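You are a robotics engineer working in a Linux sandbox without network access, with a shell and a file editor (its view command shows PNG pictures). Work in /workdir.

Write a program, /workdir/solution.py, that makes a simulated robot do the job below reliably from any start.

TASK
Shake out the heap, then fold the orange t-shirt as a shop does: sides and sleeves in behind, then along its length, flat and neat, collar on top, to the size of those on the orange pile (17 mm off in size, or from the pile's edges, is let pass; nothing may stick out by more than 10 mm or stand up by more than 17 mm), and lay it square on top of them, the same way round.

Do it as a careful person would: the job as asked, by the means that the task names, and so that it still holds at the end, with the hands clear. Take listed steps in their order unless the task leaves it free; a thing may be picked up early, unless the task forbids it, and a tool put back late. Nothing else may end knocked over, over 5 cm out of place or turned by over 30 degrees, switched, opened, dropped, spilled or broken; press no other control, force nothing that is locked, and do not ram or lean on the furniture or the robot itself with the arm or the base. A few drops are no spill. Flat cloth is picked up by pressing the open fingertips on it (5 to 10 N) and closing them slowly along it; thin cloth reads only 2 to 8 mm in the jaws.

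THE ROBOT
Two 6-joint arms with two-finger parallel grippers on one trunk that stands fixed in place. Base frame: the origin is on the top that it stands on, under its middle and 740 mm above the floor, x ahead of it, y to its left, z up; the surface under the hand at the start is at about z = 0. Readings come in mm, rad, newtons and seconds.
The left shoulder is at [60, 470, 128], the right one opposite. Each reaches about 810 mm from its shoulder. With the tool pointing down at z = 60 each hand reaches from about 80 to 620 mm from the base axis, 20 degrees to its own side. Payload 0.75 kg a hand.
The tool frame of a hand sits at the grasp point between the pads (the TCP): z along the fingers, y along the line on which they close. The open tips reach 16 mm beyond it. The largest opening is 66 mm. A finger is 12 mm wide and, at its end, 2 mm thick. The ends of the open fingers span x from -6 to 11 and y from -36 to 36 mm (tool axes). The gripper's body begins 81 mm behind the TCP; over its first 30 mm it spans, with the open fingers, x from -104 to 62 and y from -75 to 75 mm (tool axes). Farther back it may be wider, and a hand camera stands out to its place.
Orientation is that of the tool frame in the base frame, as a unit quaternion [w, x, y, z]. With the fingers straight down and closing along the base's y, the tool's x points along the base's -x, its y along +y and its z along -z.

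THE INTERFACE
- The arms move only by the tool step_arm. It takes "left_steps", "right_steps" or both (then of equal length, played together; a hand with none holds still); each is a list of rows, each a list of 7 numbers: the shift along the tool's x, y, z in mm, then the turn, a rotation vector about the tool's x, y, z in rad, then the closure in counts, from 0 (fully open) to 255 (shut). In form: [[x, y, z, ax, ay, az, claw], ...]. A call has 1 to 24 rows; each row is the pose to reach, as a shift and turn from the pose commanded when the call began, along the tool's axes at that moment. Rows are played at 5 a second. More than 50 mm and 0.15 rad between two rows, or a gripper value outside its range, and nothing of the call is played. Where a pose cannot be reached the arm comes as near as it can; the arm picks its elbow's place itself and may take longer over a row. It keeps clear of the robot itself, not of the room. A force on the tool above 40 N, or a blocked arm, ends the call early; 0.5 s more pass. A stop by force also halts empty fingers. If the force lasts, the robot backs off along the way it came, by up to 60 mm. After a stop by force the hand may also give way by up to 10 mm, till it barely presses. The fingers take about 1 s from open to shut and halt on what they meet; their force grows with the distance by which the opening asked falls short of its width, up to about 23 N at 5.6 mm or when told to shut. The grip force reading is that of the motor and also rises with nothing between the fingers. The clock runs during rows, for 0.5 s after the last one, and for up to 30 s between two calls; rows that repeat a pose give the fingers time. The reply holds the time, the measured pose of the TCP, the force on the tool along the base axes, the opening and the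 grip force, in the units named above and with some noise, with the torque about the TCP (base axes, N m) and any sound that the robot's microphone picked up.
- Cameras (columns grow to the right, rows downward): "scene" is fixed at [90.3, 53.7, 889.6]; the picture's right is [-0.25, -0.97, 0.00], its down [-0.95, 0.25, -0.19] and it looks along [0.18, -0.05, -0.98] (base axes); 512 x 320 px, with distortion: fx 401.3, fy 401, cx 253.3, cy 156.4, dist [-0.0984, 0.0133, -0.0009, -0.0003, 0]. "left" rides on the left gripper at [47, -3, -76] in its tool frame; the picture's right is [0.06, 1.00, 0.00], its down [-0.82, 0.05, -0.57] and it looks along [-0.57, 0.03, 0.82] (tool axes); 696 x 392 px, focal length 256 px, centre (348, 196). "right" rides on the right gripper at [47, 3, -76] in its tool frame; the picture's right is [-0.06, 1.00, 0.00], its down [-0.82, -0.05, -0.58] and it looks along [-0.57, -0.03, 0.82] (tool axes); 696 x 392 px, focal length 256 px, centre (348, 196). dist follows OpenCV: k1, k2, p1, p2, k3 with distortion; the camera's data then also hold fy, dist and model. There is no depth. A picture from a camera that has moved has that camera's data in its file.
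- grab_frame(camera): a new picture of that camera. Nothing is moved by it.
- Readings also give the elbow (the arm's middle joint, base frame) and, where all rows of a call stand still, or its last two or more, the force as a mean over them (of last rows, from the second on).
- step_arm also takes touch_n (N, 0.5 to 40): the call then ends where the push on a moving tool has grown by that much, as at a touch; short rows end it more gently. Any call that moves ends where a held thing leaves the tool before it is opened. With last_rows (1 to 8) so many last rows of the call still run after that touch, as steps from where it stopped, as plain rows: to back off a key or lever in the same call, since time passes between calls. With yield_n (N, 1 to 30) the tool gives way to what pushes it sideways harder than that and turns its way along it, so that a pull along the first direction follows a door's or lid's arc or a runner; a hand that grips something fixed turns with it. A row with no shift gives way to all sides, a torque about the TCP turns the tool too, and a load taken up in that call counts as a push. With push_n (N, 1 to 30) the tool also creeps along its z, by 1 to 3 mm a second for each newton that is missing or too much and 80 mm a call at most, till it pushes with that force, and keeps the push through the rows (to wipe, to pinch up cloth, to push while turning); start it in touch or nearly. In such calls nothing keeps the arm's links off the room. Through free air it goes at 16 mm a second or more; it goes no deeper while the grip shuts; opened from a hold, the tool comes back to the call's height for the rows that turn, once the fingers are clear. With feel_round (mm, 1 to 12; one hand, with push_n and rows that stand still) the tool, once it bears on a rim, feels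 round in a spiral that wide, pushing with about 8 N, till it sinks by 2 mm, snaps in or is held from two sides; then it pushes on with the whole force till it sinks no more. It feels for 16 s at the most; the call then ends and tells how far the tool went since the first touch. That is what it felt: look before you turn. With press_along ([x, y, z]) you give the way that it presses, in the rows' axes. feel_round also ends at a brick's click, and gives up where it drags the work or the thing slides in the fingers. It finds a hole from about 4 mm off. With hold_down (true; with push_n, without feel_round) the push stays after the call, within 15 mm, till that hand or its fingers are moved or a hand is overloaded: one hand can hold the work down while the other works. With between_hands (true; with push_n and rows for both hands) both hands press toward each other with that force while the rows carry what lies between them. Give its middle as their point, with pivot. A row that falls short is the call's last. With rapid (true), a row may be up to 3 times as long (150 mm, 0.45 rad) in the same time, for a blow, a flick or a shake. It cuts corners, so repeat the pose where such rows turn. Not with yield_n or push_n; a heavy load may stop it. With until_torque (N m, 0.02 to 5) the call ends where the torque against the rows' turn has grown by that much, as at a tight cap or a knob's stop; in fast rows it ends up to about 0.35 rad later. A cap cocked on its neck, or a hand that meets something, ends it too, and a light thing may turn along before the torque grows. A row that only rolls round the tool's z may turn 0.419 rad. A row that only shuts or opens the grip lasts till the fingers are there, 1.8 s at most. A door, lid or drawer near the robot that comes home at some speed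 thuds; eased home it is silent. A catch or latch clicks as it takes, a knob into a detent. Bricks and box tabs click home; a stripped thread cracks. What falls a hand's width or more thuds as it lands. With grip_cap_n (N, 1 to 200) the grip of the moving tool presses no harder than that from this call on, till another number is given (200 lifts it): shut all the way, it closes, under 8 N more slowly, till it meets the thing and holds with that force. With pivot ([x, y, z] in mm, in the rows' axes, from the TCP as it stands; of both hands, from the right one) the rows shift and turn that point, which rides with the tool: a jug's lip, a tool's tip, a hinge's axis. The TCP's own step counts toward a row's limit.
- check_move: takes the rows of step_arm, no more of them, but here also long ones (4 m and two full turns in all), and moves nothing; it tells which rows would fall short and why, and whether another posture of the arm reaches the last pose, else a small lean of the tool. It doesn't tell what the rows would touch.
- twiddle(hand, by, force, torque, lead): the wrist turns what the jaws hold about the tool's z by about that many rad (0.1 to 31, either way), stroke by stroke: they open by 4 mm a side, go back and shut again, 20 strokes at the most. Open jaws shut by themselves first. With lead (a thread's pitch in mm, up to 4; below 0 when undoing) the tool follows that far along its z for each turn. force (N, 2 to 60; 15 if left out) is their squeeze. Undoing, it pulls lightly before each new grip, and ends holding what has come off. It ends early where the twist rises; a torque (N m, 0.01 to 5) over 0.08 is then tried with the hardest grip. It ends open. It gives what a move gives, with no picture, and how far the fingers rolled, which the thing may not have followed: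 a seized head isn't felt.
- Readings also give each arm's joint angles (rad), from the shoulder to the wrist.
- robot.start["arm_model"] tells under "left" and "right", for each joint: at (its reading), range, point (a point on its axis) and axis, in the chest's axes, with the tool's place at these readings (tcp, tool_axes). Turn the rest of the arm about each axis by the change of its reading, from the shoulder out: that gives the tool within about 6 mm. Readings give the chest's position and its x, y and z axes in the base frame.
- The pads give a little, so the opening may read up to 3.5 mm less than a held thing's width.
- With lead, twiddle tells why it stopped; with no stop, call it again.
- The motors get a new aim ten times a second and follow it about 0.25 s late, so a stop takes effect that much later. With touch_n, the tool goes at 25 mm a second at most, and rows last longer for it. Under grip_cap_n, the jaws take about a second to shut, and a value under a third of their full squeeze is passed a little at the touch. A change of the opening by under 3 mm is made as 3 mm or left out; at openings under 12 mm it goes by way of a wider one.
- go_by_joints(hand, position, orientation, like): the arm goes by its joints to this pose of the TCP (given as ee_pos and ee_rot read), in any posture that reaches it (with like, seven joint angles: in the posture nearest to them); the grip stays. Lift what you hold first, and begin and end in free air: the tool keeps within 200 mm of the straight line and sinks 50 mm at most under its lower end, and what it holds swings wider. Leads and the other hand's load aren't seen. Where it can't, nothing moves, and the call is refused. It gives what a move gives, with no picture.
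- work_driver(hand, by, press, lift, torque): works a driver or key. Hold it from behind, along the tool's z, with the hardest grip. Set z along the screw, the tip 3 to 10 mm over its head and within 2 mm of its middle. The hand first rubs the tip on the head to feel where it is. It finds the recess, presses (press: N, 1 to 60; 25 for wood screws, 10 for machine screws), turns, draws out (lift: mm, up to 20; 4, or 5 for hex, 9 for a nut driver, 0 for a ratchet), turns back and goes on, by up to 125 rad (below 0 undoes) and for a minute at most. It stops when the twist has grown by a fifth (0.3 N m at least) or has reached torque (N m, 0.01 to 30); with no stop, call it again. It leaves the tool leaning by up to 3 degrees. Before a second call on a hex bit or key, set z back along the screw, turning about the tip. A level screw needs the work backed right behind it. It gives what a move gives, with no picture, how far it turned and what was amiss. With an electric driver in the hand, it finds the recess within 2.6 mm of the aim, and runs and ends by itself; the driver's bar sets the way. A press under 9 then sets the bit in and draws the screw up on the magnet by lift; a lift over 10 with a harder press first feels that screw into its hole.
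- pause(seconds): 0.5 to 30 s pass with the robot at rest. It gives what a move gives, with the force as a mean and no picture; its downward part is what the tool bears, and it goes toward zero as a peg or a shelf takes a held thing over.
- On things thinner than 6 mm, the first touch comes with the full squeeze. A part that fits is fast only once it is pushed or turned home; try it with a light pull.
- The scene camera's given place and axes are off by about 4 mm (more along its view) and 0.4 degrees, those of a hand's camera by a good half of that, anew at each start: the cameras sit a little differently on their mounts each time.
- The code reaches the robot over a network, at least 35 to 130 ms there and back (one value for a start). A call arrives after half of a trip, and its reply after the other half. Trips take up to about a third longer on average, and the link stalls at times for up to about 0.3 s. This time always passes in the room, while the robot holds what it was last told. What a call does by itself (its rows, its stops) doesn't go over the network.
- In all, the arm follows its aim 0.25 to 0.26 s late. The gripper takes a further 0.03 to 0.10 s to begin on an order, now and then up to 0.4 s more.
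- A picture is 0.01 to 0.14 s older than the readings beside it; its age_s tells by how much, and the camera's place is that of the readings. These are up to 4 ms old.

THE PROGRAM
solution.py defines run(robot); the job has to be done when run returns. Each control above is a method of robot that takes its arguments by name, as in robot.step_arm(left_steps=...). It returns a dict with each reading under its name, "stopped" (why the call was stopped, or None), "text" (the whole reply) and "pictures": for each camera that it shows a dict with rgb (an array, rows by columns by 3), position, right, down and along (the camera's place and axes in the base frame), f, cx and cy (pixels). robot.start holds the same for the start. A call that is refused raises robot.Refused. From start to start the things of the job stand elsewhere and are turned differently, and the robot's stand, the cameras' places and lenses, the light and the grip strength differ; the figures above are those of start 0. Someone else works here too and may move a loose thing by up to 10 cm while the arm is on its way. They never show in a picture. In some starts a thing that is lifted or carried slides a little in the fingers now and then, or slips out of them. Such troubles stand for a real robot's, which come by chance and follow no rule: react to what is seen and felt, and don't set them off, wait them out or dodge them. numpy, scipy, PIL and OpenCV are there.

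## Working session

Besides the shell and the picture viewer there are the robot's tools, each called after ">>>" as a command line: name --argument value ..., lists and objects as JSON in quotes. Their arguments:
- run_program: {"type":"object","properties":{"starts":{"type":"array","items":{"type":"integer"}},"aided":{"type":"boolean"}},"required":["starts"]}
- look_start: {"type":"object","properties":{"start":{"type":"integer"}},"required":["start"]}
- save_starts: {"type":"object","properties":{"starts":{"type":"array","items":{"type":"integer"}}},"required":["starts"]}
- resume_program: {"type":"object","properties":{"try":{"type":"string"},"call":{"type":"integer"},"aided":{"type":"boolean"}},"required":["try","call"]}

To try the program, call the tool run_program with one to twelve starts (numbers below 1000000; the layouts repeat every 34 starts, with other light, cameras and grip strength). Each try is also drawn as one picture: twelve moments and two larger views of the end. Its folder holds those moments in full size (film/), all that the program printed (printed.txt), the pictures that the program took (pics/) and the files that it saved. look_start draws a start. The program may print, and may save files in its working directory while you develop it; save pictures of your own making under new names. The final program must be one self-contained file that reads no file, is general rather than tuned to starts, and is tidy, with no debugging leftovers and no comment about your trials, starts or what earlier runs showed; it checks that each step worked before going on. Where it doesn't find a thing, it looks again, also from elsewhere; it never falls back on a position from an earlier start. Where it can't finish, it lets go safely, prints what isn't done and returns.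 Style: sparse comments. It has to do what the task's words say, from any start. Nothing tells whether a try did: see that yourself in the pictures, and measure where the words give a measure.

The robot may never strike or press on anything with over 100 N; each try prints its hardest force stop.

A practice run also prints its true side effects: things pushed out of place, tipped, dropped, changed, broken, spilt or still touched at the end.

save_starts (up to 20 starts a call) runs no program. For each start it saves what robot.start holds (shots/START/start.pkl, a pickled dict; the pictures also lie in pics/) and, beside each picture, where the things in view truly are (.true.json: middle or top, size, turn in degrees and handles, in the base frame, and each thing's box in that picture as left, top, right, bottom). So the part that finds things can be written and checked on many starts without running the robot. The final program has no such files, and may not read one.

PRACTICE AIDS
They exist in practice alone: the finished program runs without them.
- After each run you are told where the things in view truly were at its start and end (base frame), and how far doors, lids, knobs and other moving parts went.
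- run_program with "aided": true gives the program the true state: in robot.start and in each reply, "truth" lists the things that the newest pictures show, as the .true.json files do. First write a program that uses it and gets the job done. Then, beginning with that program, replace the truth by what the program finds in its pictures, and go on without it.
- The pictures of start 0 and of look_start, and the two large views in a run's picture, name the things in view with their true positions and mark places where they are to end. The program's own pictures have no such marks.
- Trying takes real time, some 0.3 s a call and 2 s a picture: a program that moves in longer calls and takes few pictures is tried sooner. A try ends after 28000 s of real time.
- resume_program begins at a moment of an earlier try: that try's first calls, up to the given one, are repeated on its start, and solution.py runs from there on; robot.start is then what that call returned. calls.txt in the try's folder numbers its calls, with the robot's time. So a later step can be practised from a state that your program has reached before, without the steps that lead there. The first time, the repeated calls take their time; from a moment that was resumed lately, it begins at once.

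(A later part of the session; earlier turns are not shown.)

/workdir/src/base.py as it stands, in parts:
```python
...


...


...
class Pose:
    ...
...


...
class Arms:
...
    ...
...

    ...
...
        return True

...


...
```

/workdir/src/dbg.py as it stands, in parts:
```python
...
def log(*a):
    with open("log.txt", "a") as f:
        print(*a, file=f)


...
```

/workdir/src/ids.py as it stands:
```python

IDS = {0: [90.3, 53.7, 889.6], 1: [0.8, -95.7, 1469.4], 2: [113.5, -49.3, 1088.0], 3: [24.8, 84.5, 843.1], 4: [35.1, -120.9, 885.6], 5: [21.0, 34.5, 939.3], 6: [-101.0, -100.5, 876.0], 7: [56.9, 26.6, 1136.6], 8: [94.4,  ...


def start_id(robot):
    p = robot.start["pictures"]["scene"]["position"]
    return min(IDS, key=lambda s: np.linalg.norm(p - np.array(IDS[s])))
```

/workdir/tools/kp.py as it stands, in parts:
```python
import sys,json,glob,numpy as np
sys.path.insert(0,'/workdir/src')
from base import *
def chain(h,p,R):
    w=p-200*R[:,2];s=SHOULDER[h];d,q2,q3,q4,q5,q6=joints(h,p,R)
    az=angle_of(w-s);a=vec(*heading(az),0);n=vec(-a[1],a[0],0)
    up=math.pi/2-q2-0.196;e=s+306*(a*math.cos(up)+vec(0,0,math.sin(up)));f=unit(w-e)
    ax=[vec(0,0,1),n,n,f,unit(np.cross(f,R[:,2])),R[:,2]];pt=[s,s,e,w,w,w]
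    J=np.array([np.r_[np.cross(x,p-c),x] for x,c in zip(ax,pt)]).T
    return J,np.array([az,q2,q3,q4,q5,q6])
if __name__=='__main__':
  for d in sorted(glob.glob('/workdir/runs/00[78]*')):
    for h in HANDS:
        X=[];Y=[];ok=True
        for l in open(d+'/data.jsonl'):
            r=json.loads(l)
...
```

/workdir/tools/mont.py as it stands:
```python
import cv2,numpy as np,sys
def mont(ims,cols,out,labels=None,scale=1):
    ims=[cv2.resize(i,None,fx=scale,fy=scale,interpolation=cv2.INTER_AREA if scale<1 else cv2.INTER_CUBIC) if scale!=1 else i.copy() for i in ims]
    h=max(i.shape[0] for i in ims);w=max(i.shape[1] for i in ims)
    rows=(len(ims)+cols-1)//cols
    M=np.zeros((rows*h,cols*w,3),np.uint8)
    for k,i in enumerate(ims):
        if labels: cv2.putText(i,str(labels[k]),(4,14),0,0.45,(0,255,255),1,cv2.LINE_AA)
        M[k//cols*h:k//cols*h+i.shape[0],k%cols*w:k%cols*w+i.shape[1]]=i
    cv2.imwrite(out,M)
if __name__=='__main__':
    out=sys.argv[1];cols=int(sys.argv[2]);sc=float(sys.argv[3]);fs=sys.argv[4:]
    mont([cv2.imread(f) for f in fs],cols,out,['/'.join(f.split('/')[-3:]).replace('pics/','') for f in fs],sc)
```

View /workdir/view/a.png

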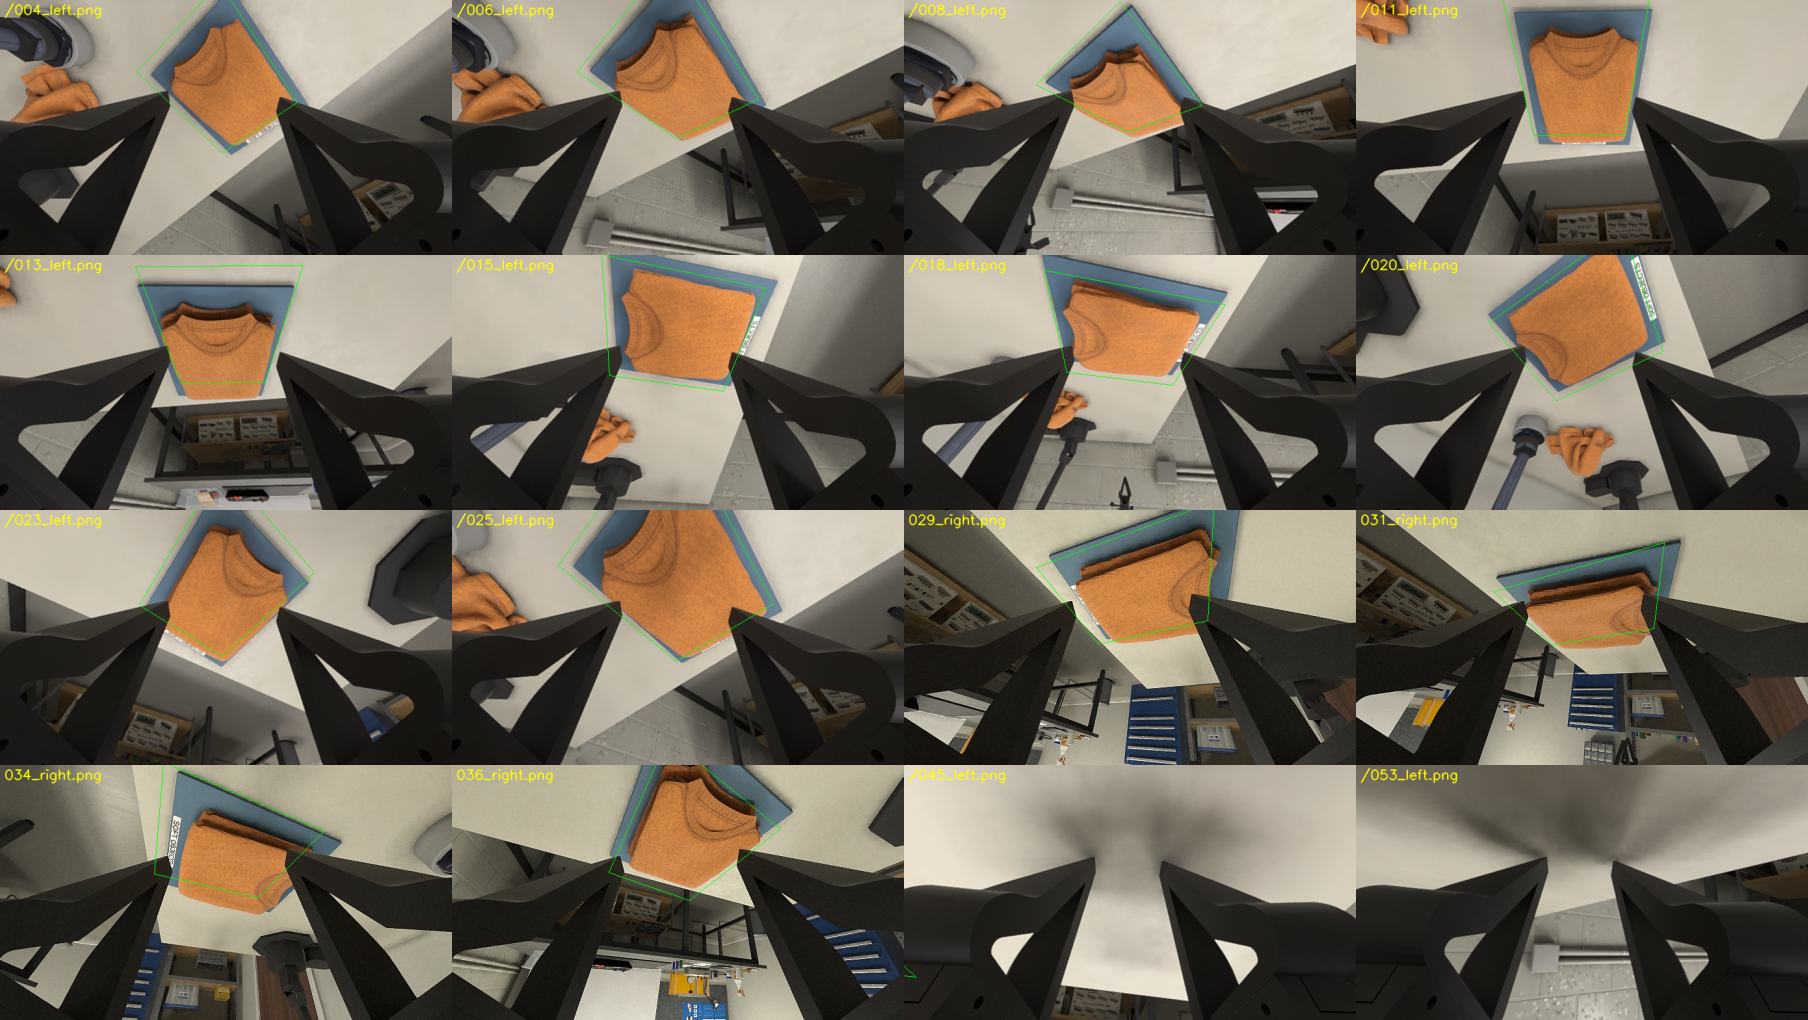

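```bash
cd /workdir && cat > tools/pnp.py <<'E'
import sys,json,glob,numpy as np,cv2
sys.path.insert(0,'/workdir/src');sys.path.insert(0,'/workdir/tools')
from base import *
from kp import chain
from scipy.optimize import least_squares
np.set_printoptions(suppress=True,linewidth=200)
def load(f):
    c=json.load(open(f.replace('.png','.json')));c={k:np.array(v) if isinstance(v,list) else v for k,v in c.items()};return c,cv2.imread(f)
def edge_pts(im):
    f=cv2.GaussianBlur(im.astype(np.float32),(0,0),0.7)+4;b,g,r=f[...,0],f[...,1],f[...,2]
    blue=((b-r)/(b+r)>0.14)&(b>35);blue=cv2.morphologyEx(blue.astype(np.uint8),cv2.MORPH_OPEN,np.ones((3,3)))
    table=(abs((r-b)/(r+b))<0.16)&(g>105)
    n,l,st,_=cv2.connectedComponentsWithStats(blue);
    org=((r-b)/(r+b)>0.3).astype(np.uint8)
    near=cv2.dilate(org,np.ones((9,9)))>0
    keep=[k for k in range(1,n) if st[k,4]>150 and (near&(l==k)).any()]
    m=np.isin(l,keep).astype(np.uint8)
    cs,_=cv2.findContours(m,cv2.RETR_EXTERNAL,cv2.CHAIN_APPROX_NONE)
    P=np.concatenate([c[:,0] for c in cs]);t=cv2.dilate(table.astype(np.uint8),np.ones((5,5)))>0
    P=P[t[P[:,1],P[:,0]]&~near[P[:,1],P[:,0]]&(P[:,1]>2)]
    return P[::3].astype(float)
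def moved(c,rv,t,about):
    M=Rotation.from_rotvec(rv).as_matrix();c=dict(c)
    c['position']=about+M@(c['position']-about)+t
    for k in('right','down','along'):c[k]=M@c[k]
    return c
def res(c,P,B):
    uv=project(c,B);H=cv2.convexHull(uv.astype(np.float32),returnPoints=False)[:,0];H=uv[H]
    e=np.roll(H,-1,0)-H;n=np.c_[e[:,1],-e[:,0]]/np.linalg.norm(e,axis=1)[:,None]
    return ((P[:,None]-H[None])*n[None]).sum(-1).max(1)+0.5
def gather(d):
    recs=[json.loads(l) for l in open(d+'/data.jsonl')]
    b=[t for r in recs for t in r['truth'] if t['name']=='shirt board'][0]
    a=np.radians(b['yaw']);R=np.array([[np.cos(a),-np.sin(a)],[np.sin(a),np.cos(a)]])
    Q=np.array([[115,140],[115,-140],[-115,-140],[-115,140]])@R.T+b['centre'][:2]
    B=np.r_[np.c_[Q,[8]*4],np.c_[Q,[0]*4]];out={h:[] for h in HANDS}
    for h in HANDS:
        for f in sorted(glob.glob(d+f'/pics/*_{h}.png'))[1:]:
            c,im=load(f)
            if c['position'][2]<150:continue
            r=min(recs,key=lambda r:np.linalg.norm(np.array(r[h+'_ee_pos'])+Rotation.from_quat(np.roll(r[h+'_ee_rot'],-1)).apply([47,0,-76])-c['position']))
            out[h].append((c,edge_pts(im),np.array(r[h+'_ee_pos']),Rotation.from_quat(np.roll(r[h+'_ee_rot'],-1)).as_matrix()))
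    return B,out
if __name__=='__main__':
  for d in sorted(glob.glob('/workdir/runs/00[78]*'))[:3]:
    B,out=gather(d)
    for h in HANDS:
        print(d[-11:],h)
        for c,P,p,R in out[h]:
            x=np.zeros(6)
            for sc in(10,3,1):
                x=least_squares(lambda x:np.r_[res(moved(c,x[:3]/200,x[3:],p),P,B),x[:3]/20,x[3:]/10],x,loss='cauchy',f_scale=sc).x
            J,q=chain(h,p,R);az=q[0];Z=Rotation.from_euler('z',-az).as_matrix()
            print('  q',np.round(q,1),'rot(arm)',np.round(np.degrees(Z@x[:3]/200),1),'rot(tool)',np.round(np.degrees(R.T@x[:3]/200),1),'t(arm)',np.round(Z@x[3:]),'med %.1f'%np.median(abs(res(moved(c,x[:3]/200,x[3:],p),P,B))))
E
python3 tools/pnp.py
```

```text
007_start22 left
  q [-0.9  0.2  1.2  0.   1.9  0. ] rot(arm) [ 2.8 -0.3 -0.6] rot(tool) [-2.9 -0.4  0.2] t(arm) [ 6. -2.  5.] med 0.2
  q [-0.9 -0.4  2.   0.   1.2  0. ] rot(arm) [ 2.7 -1.6 -1. ] rot(tool) [-2.4 -1.6  1.6] t(arm) [-0.  1.  0.] med 0.2
  q [-0.9 -0.8  2.4  0.   1.   0. ] rot(arm) [ 2.6  0.3 -1. ] rot(tool) [-1.9  0.3  2.1] t(arm) [4. 1. 7.] med 0.2
  q [-1.   0.1  1.4  0.   1.7  0.8] rot(arm) [ 3.  -1.2 -0.7] rot(tool) [-1.2 -3.   0.7] t(arm) [-3. -3.  3.] med 0.2
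  q [-1.4 -0.2  1.9  0.3  1.4  1.3] rot(arm) [ 3.3  0.3 -1.5] rot(tool) [-0.8 -3.   1.7] t(arm) [ 5. -1.  3.] med 0.2
  q [-0.8  0.1  1.3  0.   1.7 -0.8] rot(arm) [ 3.1 -1.9 -0.6] rot(tool) [-3.5  0.9  0.5] t(arm) [-3. -5.  1.] med 0.2
  q [-0.4 -0.2  1.9 -0.3  1.4 -1.3] rot(arm) [ 1.5 -0.8 -1.1] rot(tool) [-0.8  1.1  1.4] t(arm) [ 2.  4. -1.] med 0.2
  q [-0.7  0.3  1.1  0.   1.8 -1.6] rot(arm) [ 7.1 -8.9 -0.9] rot(tool) [-9.   6.9  0.8] t(arm) [-35. -26.  28.] med 0.3
  q [-1.1  0.3  1.1  0.   1.8  1.6] rot(arm) [ 3.   0.1 -0.7] rot(tool) [-0.1 -3.   0.7] t(arm) [ 5. -1.  1.] med 0.2
  q [-0.9  0.   1.6  0.   1.4  0. ] rot(arm) [ 3.  -0.6 -1.2] rot(tool) [-2.9 -0.7  1.4] t(arm) [ 4. -1.  1.] med 0.2
007_start22 right
  q [ 1.1  0.4  1.1 -0.   1.4 -0. ] rot(arm) [  6.8 -11.7  -5.8] rot(tool) [ -4.9 -11.6   7.5] t(arm) [-76. -48.  -7.] med 0.4
  q [ 1.1  0.   1.8 -0.   0.9 -0. ] rot(arm) [ -2.5 -29.5 -10.4] rot(tool) [  6.8 -29.4   8.5] t(arm) [-57.  35. -99.] med 0.8
  q [0.9 0.6 0.8 0.3 1.6 1. ] rot(arm) [1.7 2.8 1.1] rot(tool) [-3.4  0.2  0.1] t(arm) [ 25. -29.   4.] med 0.3
  q [ 1.4  0.6  0.8 -0.3  1.6 -1. ] rot(arm) [-2.8  5.7  0. ] rot(tool) [ 5.9  0.8 -2.2] t(arm) [-2.  1. 20.] med 0.2Traceback (most recent call last):
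  File "/workdir/tools/pnp.py", line 46, in <module>
    B,out=gather(d)
          ~~~~~~^^^
  File "/workdir/tools/pnp.py", line 42, in gather
    out[h].append((c,edge_pts(im),np.array(r[h+'_ee_pos']),Rotation.from_quat(np.roll(r[h+'_ee_rot'],-1)).as_matrix()))
                     ~~~~~~~~^^^^
  File "/workdir/tools/pnp.py", line 19, in edge_pts
    P=np.concatenate([c[:,0] for c in cs]);t=cv2.dilate(table.astype(np.uint8),np.ones((5,5)))>0
ValueError: need at least one array to concatenate
```

```bash
cd /workdir && for d in runs/00[78]*; do echo $d $(grep -v "truth\|so far\|stopped" $d/log.txt | grep ",4\] e" | sed 's/.*| \(.\) \[\([0-9-]*\),\([0-9-]*\),4\] e\[[0-9-]*,[0-9-]*,\([0-9-]*\)\].*/\1:\4/'); done
cat > src/exp4.py <<'E'


def run(robot):
    A = Arms(robot)
    def down(R):
        return [float(v) for v in R.T @ vec(0, 0, -1)]
    def probe(P):
        A.go({h: A.cmd[h].but(by=(0, 0, 40)) for h in P})
        A.go({h: A.cmd[h].but(by=(0, 0, -15), grip=80) for h in P})
        A.go({h: P[h].but(p=(*P[h].p[:2], 150)) for h in P})
    A.go({"left": Pose((330, 520, 250), tool(0), OPEN), "right": Pose((330, -480, 250), tool(0), OPEN)})
    for case in range(5):
        P = [{"right": Pose((300, -400, 34), tool(0.3), 80)},
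             {"right": Pose((420, -120, 34), tool(1.2, 0.6), 80)},
             {"right": Pose((300, -400, 34), tool(0.3, 0.4), 80), "left": Pose((400, -60, 34), tool(-1.2, 0.4 + 0.3), 80)},
             {"right": Pose((300, -400, 34), tool(0.3, 0.6), 80), "left": Pose((400, -60, 34), tool(-1.2, 0.6), 80)},
             {"right": Pose((300, -400, 34), tool(0.3, 0.6), 80), "left": Pose((400, -60, 34), tool(-1.2, 0.6), 80)}][case]
        log("case", case)
        A.go({h: P[h].but(by=(0, 0, 130)) for h in P}, P)
        d = down(P["right"].R)
        S = {h: P[h].but(grip=SHUT) for h in P}
        if case == 0:
            A.go(P, push_n=6)
            A.go({h: A.cmd[h].but(grip=SHUT) for h in P}, push_n=6)
        elif case == 1:
            A.go(S, push_n=6, press_along=d)
        elif case == 2:
            A.go(P, S, push_n=6, press_along=d)
        elif case == 3:
            A.go({**P, "n": 5}, {**S, "n": 4}, push_n=6, press_along=d)
        elif case == 4:
            A.go({**P, "n": 2}, push_n=6, press_along=d, hold_down=True)
            A.go({h: A.cmd[h].but(grip=SHUT) for h in P}, push_n=6, press_along=d)
        probe(P)
E
cat src/base.py src/dbg.py src/ids.py src/exp4.py > solution.py; python3 tools/fake.py 7
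```

```text
runs/007_start22 l:13 l:19 l:18 r:12 r:13 r:20 r:18 r:14
runs/007_start7 l:13 l:13 l:9 r:15 r:14 r:19 r:29 r:17
runs/008_start15 l:12 l:21 l:17 r:14 r:14 r:23 r:29 r:16
runs/008_start32 l:13 l:15 l:17 r:13 r:13 r:16 r:20 r:14
7 34 [('[t=23.2 ', '! SLACK right -36'), ('[t=25.6 ', '! SLACK right -36'), ('[t=26.4 ', '! SLACK right -14'), ('[t=27.2 ', '! SLACK right -23'), ('[t=28.4 ', '! SLACK right -4'), ('[t=29.8 ', '! SLACK right -36'), ('[t=30.8 ', '! SLACK right -36'), ('[t=31.6 ', '! SLACK right -36'), ('[t=32.4 ', '! SLACK right -14'), ('[t=33.2 ', '! SLACK right -23'), ('[t=34.4 ', '! SLACK right -4')]
```

>>> run_program --starts '[7]'

```text
start 7: the program ran to its end; ended at 40 s after 28 calls; force stops 0; side effects: none; picture: runs/009_start7/film.png
truly, at the start (base frame, mm): orange t-shirt middle [65.0, -168.0, 32.0], its own corners (two of the hem, then the upper outer ends) [[143.0, -151.0, 1.0], [72.0, -170.0, 1.0], [0.0, -77.0, 1.0], [131.0, -235.0, 1.0]], the middle of its top edge [-22.0, -158.0, 5.0], 21% lying open; folded orange t-shirt middle [315.0, 154.0, 39.0], turned 83.0 degrees; folded orange t-shirt middle [305.0, 157.0, 18.0], turned 81.0 degrees; shirt board middle [317.0, 149.0, 4.0], turned 82.0 degrees
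truly, at the end (base frame, mm): orange t-shirt middle [65.0, -168.0, 32.0], its own corners (two of the hem, then the upper outer ends) [[143.0, -151.0, 1.0], [72.0, -170.0, 1.0], [0.0, -77.0, 1.0], [131.0, -235.0, 1.0]], the middle of its top edge [-22.0, -158.0, 5.0], 21% lying open; folded orange t-shirt middle [315.0, 154.0, 39.0], turned 83.0 degrees; folded orange t-shirt middle [305.0, 157.0, 18.0], turned 81.0 degrees; shirt board middle [317.0, 149.0, 4.0], turned 82.0 degrees
```

>>> save_starts --starts '[60,94,128,162,196,230,264,298,332,366,400,434]'

```text
shots/60: start.pkl, pics/000_scene.true.json, pics/000_right.true.json, pics/000_left.true.json
shots/94: start.pkl, pics/000_scene.true.json, pics/000_right.true.json, pics/000_left.true.json
shots/128: start.pkl, pics/000_scene.true.json, pics/000_right.true.json, pics/000_left.true.json
shots/162: start.pkl, pics/000_scene.true.json, pics/000_right.true.json, pics/000_left.true.json
shots/196: start.pkl, pics/000_scene.true.json, pics/000_right.true.json, pics/000_left.true.json
shots/230: start.pkl, pics/000_scene.true.json, pics/000_right.true.json, pics/000_left.true.json
shots/264: start.pkl, pics/000_scene.true.json, pics/000_right.true.json, pics/000_left.true.json
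shots/298: start.pkl, pics/000_scene.true.json, pics/000_right.true.json, pics/000_left.true.json
shots/332: start.pkl, pics/000_scene.true.json, pics/000_right.true.json, pics/000_left.true.json
shots/366: start.pkl, pics/000_scene.true.json, pics/000_right.true.json, pics/000_left.true.json
shots/400: start.pkl, pics/000_scene.true.json, pics/000_right.true.json, pics/000_left.true.json
shots/434: start.pkl, pics/000_scene.true.json, pics/000_right.true.json, pics/000_left.true.json
```

```bash
cd /workdir; cut -c1-260 runs/009_start7/log.txt | sed "s/'press_along': [^]]*]/PA/"; python3 tools/mont.py view/a.png 4 0.8 $(for i in 60 94 128 162 196 230 264 298 332 366 400 434; do echo shots/$i/pics/000_scene.png; done)
```

```text
[t=1.2 r=2] 3r  | l [330,520,250] e[3,-1,-2] op 66.1 F[7,1,4] | r [330,-480,250] e[3,2,-3] op 66.1 F[6,0,4]
case 0
[t=3.0 r=5] 6r  | r [300,-400,34] e[4,2,6] op 45.5 F[1,0,4]
[t=3.8 r=6] 1r {'push_n': 6} | r [300,-400,34] e[4,2,3] op 45.5 F[1,0,4]
[t=5.2 r=7] 1r {'push_n': 6} | r [304,-398,37] e[0,0,-1] op 0.0 F[0,0,4]
[t=6.0 r=9] 1r  | r [304,-399,76] e[-6,-2,-12] op 0.0 F[0,-1,-5]
[t=7.3 r=13] 1r  | r [304,-399,61] e[-1,0,-1] op 45.5 F[0,0,4]
[t=8.3 r=14] 2r  | r [300,-400,150] e[-4,-1,-13] op 45.5 F[1,-1,-4]
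case 1
[t=11.1 r=17] 11r  | r [420,-120,34] e[-1,0,-1] op 45.5 F[1,1,3]
[t=12.5 r=20] 1r {'push_n': 6,PA} | r [420,-120,34] e[-1,0,-5] op 0.0 F[2,2,3]
[t=13.2 r=22] 1r  | r [419,-120,69] e[-5,-5,-25] op 0.0 F[-1,0,-5]
[t=14.6 r=24] 1r  | r [419,-120,54] e[-1,-2,-6] op 45.5 F[4,2,1]
[t=15.8 r=25] 3r  | r [420,-120,150] e[-2,-4,-24] op 45.5 F[0,0,-4]
case 2
[t=19.7 r=31] 17r  | l [400,-60,34] e[2,0,3] op 46.4 F[2,-2,3] | r [300,-400,34] e[0,2,2] op 45.5 F[1,0,4]
[t=21.4 r=35] 2r {'push_n': 6,PA} | l [400,-60,34] e[2,0,-4] op 0.0 F[0,0,3] | r [300,-400,34] e[0,1,-4] op 0.0 F[1,1,5]
[t=22.2 r=36] 1r  | l [402,-60,70] e[-4,5,-31] op 0.0 F[0,0,-4] | r [300,-399,70] e[-5,-3,-11] op 0.0 F[1,0,-5]
[t=23.5 r=38] 1r  | l [402,-60,56] e[0,2,-13] op 45.4 F[5,-5,0] | r [300,-399,55] e[0,0,0] op 45.0 F[1,2,4]
[t=24.7 r=39] 3r  | l [400,-60,150] e[0,1,-31] op 45.4 F[0,0,-4] | r [300,-400,150] e[-4,-2,-13] op 45.0 F[1,0,-5]
case 3
[t=26.4 r=42] 5r  | l [400,-60,34] e[3,1,1] op 45.4 F[1,-2,2] | r [300,-400,34] e[0,0,1] op 45.0 F[0,0,5]
[t=29.8 r=48] 9r {'push_n': 6,PA} | l [400,-60,34] e[5,1,-17] op 0.0 F[0,4,10] | r [300,-400,34] e[0,0,-13] op 0.0 F[1,0,4]
[t=30.8 r=50] 1r  | l [405,-59,57] e[-6,4,-37] op 0.0 F[1,0,-4] | r [300,-400,61] e[-6,-4,-11] op 0.0 F[2,-2,-6]
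[t=31.7 r=51] 1r  | l [405,-59,42] e[-4,1,-21] op 45.0 F[4,-6,0] | r [300,-400,46] e[1,-1,1] op 45.4 F[1,0,5]
[t=32.9 r=52] 3r  | l [400,-60,150] e[-4,1,-36] op 45.0 F[0,1,-4] | r [300,-400,150] e[-2,-3,-13] op 45.4 F[1,1,-5]
case 4
[t=34.4 r=55] 4r  | l [400,-60,34] e[-4,-1,-4] op 45.0 F[2,-2,4] | r [300,-400,34] e[0,0,1] op 45.4 F[0,-1,4]
[t=35.4 r=56] 2r {'push_n': 6,PA,'hold_down': True} | l [400,-60,34] e[-4,-1,-10] op 45.0 F[1,-2,3] | r [300,-400,34] e[0,0,-4] op 45.4 F[1,-1,4]
[t=36.8 r=57] 1r {'push_n': 6,PA} | l [396,-61,24] e[0,0,-4] op 0.0 F[1,-1,2] | r [300,-400,30] e[0,0,-3] op 0.0 F[2,-2,3]
[t=37.9 r=59] 1r  | l [396,-60,60] e[-3,5,-32] op 0.0 F[0,1,-4] | r [300,-400,67] e[-6,-5,-10] op 0.0 F[1,0,-6]
[t=39.2 r=61] 1r  | l [396,-60,45] e[0,2,-14] op 45.0 F[3,-3,-1] | r [300,-400,52] e[-1,-2,0] op 45.2 F[0,-1,5]
[t=40.4 r=62] 3r  | l [400,-60,150] e[-3,0,-32] op 45.0 F[-1,-1,-4] | r [300,-400,150] e[-3,-3,-12] op 45.2 F[1,0,-5]
```

View /workdir/view/a.png

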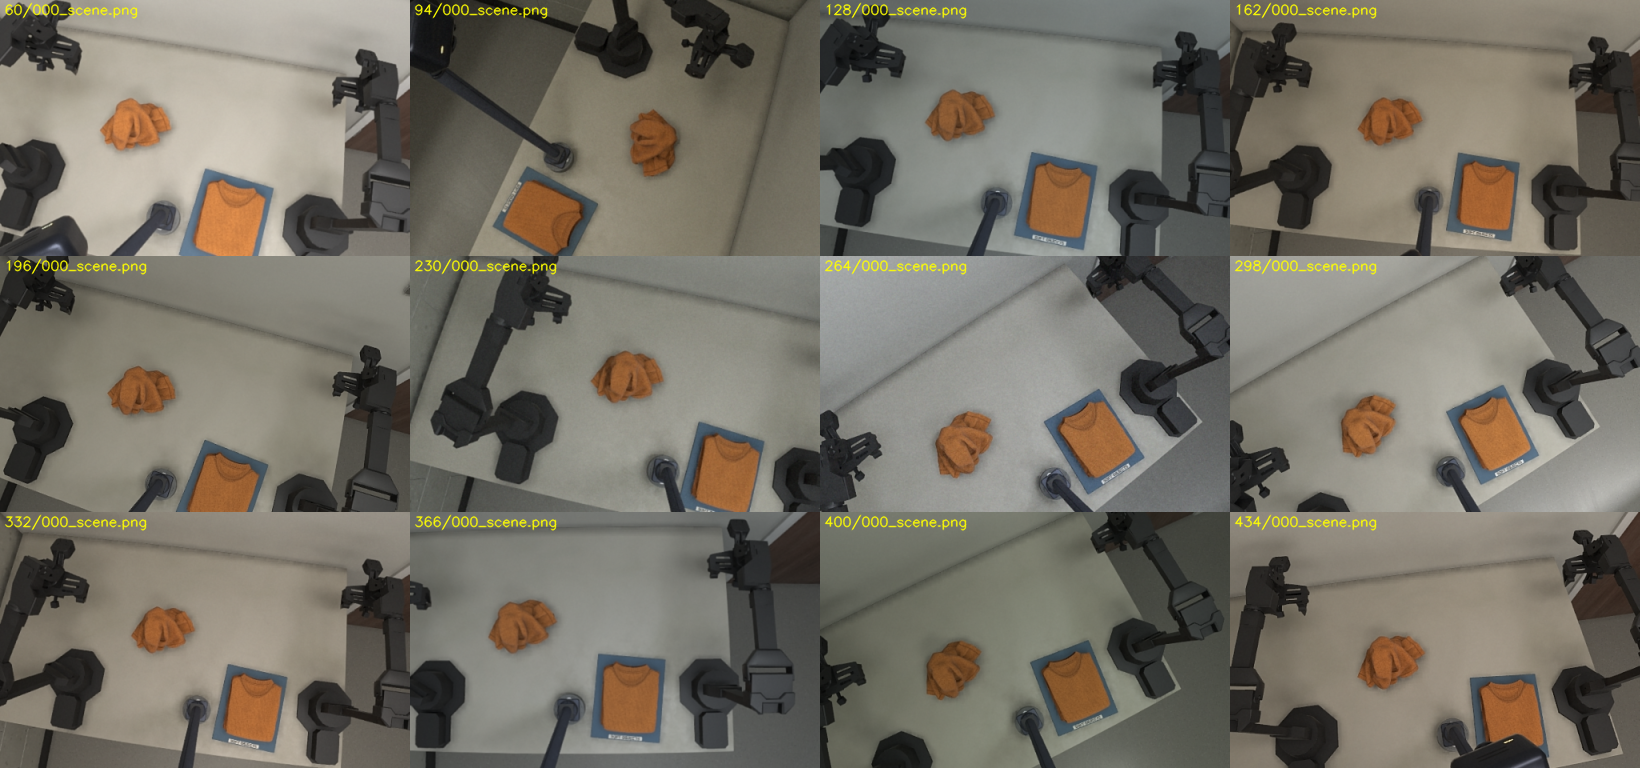

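```bash
cd /workdir; ls; ls src tools runs; cat src/base.py; cat src/dbg.py; cat src/ids.py | head -30
```

```text
pics
runs
shots
solution.py
src
start0
tools
view
runs:
002_start1
004_start0
005_start0
005_start12
005_start3
006_start0
006_start11
006_start16
006_start17
006_start2
006_start26
006_start3
006_start9
007_start22
007_start7
008_start15
008_start32
009_start7

src:
base.py
dbg.py
exp1.py
exp2.py
exp3.py
exp4.py
ids.py

tools:
fake.py
geo.py
kp.py
mont.py
pnp.py
import math
import time

import cv2
import numpy as np
from scipy.spatial.transform import Rotation

HANDS = ("left", "right")
SHOULDER = {"left": np.array([60.0, 470.0, 128.0]), "right": np.array([60.0, -470.0, 128.0])}
DOWN = np.diag([-1.0, 1.0, -1.0])
OPEN, SHUT = 0, 255
TIP = 16.0


def vec(*a):
    return np.array(a, float)


def unit(v):
    return v / max(np.linalg.norm(v), 1e-9)


def wrap(a):
    return (a + math.pi) % (2 * math.pi) - math.pi


def heading(a):
    return vec(math.cos(a), math.sin(a))


def angle_of(v):
    return math.atan2(v[1], v[0])


def tool(yaw, pitch=0.0, roll=0.0):
    """Tool axes: facing `yaw`, fingers swung forward by `pitch` and to the left by `roll`."""
    return Rotation.from_euler("ZYX", [yaw, -pitch, roll]).as_matrix() @ DOWN


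def azimuth(hand, p):
    return angle_of(np.asarray(p)[:2] - SHOULDER[hand][:2])


def joints(hand, p, R):
    """Wrist distance, shoulder, elbow, forearm roll, wrist bend and tool roll for a pose."""
    w = p - 200.0 * R[:, 2] - SHOULDER[hand]
    az, r, d = angle_of(w), math.hypot(w[0], w[1]), np.linalg.norm(w)
    c = min(d, 605.0)
    up = math.atan2(w[2], r) + math.acos(np.clip((306**2 + c * c - 300**2) / (2 * 306 * c), -1, 1))
    bend = math.pi - math.acos(np.clip((306**2 + 300**2 - c * c) / (2 * 306 * 300), -1, 1))
    M = Rotation.from_euler("ZY", [az, bend - up]).as_matrix().T @ R
    q5 = math.acos(np.clip(M[0, 2], -1, 1))
    q4 = math.atan2(M[1, 2], -M[2, 2])
    q6 = math.atan2(-M[0, 1], -M[0, 0])
    return d, math.pi / 2 - up - 0.196, bend + 0.196, q4, q5, q6


def slack(hand, p, R):
    """Margin to the arm's limits, roughly in mm; below 0 the pose is out of reach."""
    d, q2, q3, q4, q5, q6 = joints(hand, p, R)
    return min(602 - d, d - 190, 300 * (1.21 - q2), 200 * (2.16 - q5), 200 * (q5 - 0.25),
               200 * (2.6 - abs(q4)), 200 * (2.9 - abs(q6)))


class Pose:
    def __init__(self, p, R, grip):
        self.p, self.R, self.grip = np.array(p, float), np.array(R, float), grip

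    def but(self, p=None, R=None, grip=None, by=(0, 0, 0)):
        return Pose((self.p if p is None else np.array(p, float)) + by, self.R if R is None else R,
                    self.grip if grip is None else grip)


def turn_between(a, b):
    return Rotation.from_matrix(a.T @ b).as_rotvec()


def blend(a, b, t):
    R = a.R @ Rotation.from_rotvec(t * turn_between(a.R, b.R)).as_matrix()
    return Pose(a.p + t * (b.p - a.p), R, a.grip + t * (b.grip - a.grip))


class Arms:
    """Base-frame motion on top of step_arm, keeping track of the commanded poses."""

    def __init__(self, robot):
        self.robot, self.now = robot, robot.start
        self.cmd = {h: Pose(self.pos(h), self.rot(h), OPEN if self.opening(h) > 30 else SHUT) for h in HANDS}

    def pos(self, h):
        return np.array(self.now[h + "_ee_pos"], float)

    def rot(self, h):
        w, x, y, z = self.now[h + "_ee_rot"]
        return Rotation.from_quat([x, y, z, w]).as_matrix()

    def opening(self, h):
        return self.now[h + "_opening"]

    def rows(self, legs, step=45.0, turn=0.14):
        """Cuts legs ({hand: Pose}, optional "step" and least row count "n") into rows."""
        hands = [h for h in HANDS if any(h in leg for leg in legs)]
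        at, out = {h: self.cmd[h] for h in hands}, []
        for leg in legs:
            to = {h: leg.get(h, at[h]) for h in hands}
            n = max([leg.get("n", 1)] + [math.ceil(max(
                np.linalg.norm(to[h].p - at[h].p) / leg.get("step", step),
                np.linalg.norm(turn_between(at[h].R, to[h].R)) / turn) - 1e-6) for h in hands])
            out += [{h: blend(at[h], to[h], (k + 1) / n) for h in hands} for k in range(n)]
            at = to
        return out

    def go(self, *legs, step=45.0, turn=0.14, **options):
        rows = self.rows(legs, step, turn)
        for k in range(0, len(rows), 24):
            if not self.play(rows[k:k + 24], **options):
                return False
        return True

    def play(self, rows, **options):
        steps = {}
        for h in rows[0]:
            c = self.cmd[h]
            steps[h + "_steps"] = [[*map(float, c.R.T @ (r[h].p - c.p)), *map(float, turn_between(c.R, r[h].R)),
                                    int(round(r[h].grip))] for r in rows]
        self.now = self.robot.step_arm(**steps, **options)
        stopped = self.now["stopped"]
        for h in rows[0]:
            last = rows[-1][h]
            if stopped or "push_n" in options or any(k.startswith(h + " hand out of reach") for k in self.now):
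                last = last.but(p=self.pos(h), R=self.rot(h))
            self.cmd[h] = last
        trace(self, rows, options)
        return not stopped

    def picture(self, camera):
        return self.robot.grab_frame(camera=camera)["pictures"][camera]


def project(cam, P):
    P = np.asarray(P, float) - cam["position"]
    z = np.maximum(P @ cam["along"], 1e-3)
    x, y = P @ cam["right"] / z, P @ cam["down"] / z
    if cam.get("dist") is not None:
        k1, k2, p1, p2, k3 = cam["dist"]
        r2 = np.minimum(x * x + y * y, 2.0)
        g = 1 + r2 * (k1 + r2 * (k2 + r2 * k3))
        x, y = x * g + 2 * p1 * x * y + p2 * (r2 + 2 * x * x), y * g + p1 * (r2 + 2 * y * y) + 2 * p2 * x * y
    return np.stack([cam["f"] * x + cam["cx"], cam.get("fy", cam["f"]) * y + cam["cy"]], -1)


def rays(cam, uv):
    uv = np.asarray(uv, float).reshape(-1, 1, 2)
    K = np.array([[cam["f"], 0, cam["cx"]], [0, cam.get("fy", cam["f"]), cam["cy"]], [0, 0, 1]])
    dist = cam.get("dist")
    n = cv2.undistortPoints(uv, K, None if dist is None else np.array(dist, float)).reshape(-1, 2)
    return n[:, :1] * cam["right"] + n[:, 1:] * cam["down"] + cam["along"]


def on_plane(cam, uv, z):
    d = rays(cam, uv)
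    return cam["position"] + d * ((z - cam["position"][2]) / np.minimum(d[:, 2], -1e-3))[:, None]


T0 = time.time()


def log(*a):
    with open("log.txt", "a") as f:
        print(*a, file=f)


def trace(arms, rows, options):
    n = arms.now
    s = f"[t={n['time']:.1f} r={time.time()-T0:.0f}] {len(rows)}r {options or ''}"
    for h in rows[0]:
        w = rows[-1][h].p
        s += f" | {h[0]} {np.round(w).astype(int).tolist()} e{np.round(arms.pos(h)-w).astype(int).tolist()} op {n[h+'_opening']} F{np.round(n[h+'_force']).astype(int).tolist()}"
    log(s.replace(", ", ","))
    for line in n["text"].split("\n"):
        if not line.startswith(("left_", "right_", "time", "chest", "left joints", "right joints")):
            log("    !", line)
    for t in n.get("truth") or []:
        if t["name"] == "orange t-shirt":
            log("    truth", str(np.array(t["own_corners"] + [t["neck"]]).astype(int).tolist()).replace(" ", ""), "open", t["lies_open"], "top", t["top_z"])
    import json
    rec = {k: v for k, v in n.items() if k not in ("pictures", "text")}
    rec["cmd"] = {h: [arms.cmd[h].p.tolist(), arms.cmd[h].R.tolist(), arms.cmd[h].grip] for h in HANDS}
    rec["moved"] = list(rows[0])
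    with open("data.jsonl", "a") as f:
        f.write(json.dumps(rec, default=lambda o: np.asarray(o).tolist()) + "\n")

IDS = {0: [90.3, 53.7, 889.6], 1: [0.8, -95.7, 1469.4], 2: [113.5, -49.3, 1088.0], 3: [24.8, 84.5, 843.1], 4: [35.1, -120.9, 885.6], 5: [21.0, 34.5, 939.3], 6: [-101.0, -100.5, 876.0], 7: [56.9, 26.6, 1136.6], 8: [94.4, 70.3, 978.4], 9: [-0.2, 84.3, 837.6], 10: [6.7, -6.1, 828.9], 11: [62.8, 43.7, 848.3], 12: [132.2, -3.5, 1132.3], 13: [21.3, 2.2, 935.2], 14: [305.3, 62.3, 881.5], 15: [-146.5, 3.5, 1084.7], 16: [-56.8, -53.7, 943.7], 17: [76.7, -98.6, 836.4], 18: [29.6, 138.4, 919.6], 19: [-11.3, -28.8, 866.7], 20: [14.4, -26.5, 1096.6], 21: [35.6, -143.6, 1097.7], 22: [-8.3, 128.5, 1095.2], 23: [10.5, 258.2, 881.1], 24: [0.4, -55.4, 1185.6], 25: [93.1, -173.9, 874.9], 26: [-150.7, 237.7, 1348.3], 27: [-18.6, -107.9, 886.0], 28: [-42.2, 103.4, 966.0], 29: [65.8, 141.5, 899.9], 30: [-42.4, -29.3, 951.2], 31: [171.7, 133.2, 868.5], 32: [-32.6, 5.6, 1101.4], 33: [-22.2, 207.7, 897.0], 34: [49.6, -168.6, 813.3], 35: [63.9, -147.9, 1083.2]}


def start_id(robot):
    p = robot.start["pictures"]["scene"]["position"]
    return min(IDS, key=lambda s: np.linalg.norm(p - np.array(IDS[s])))
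```

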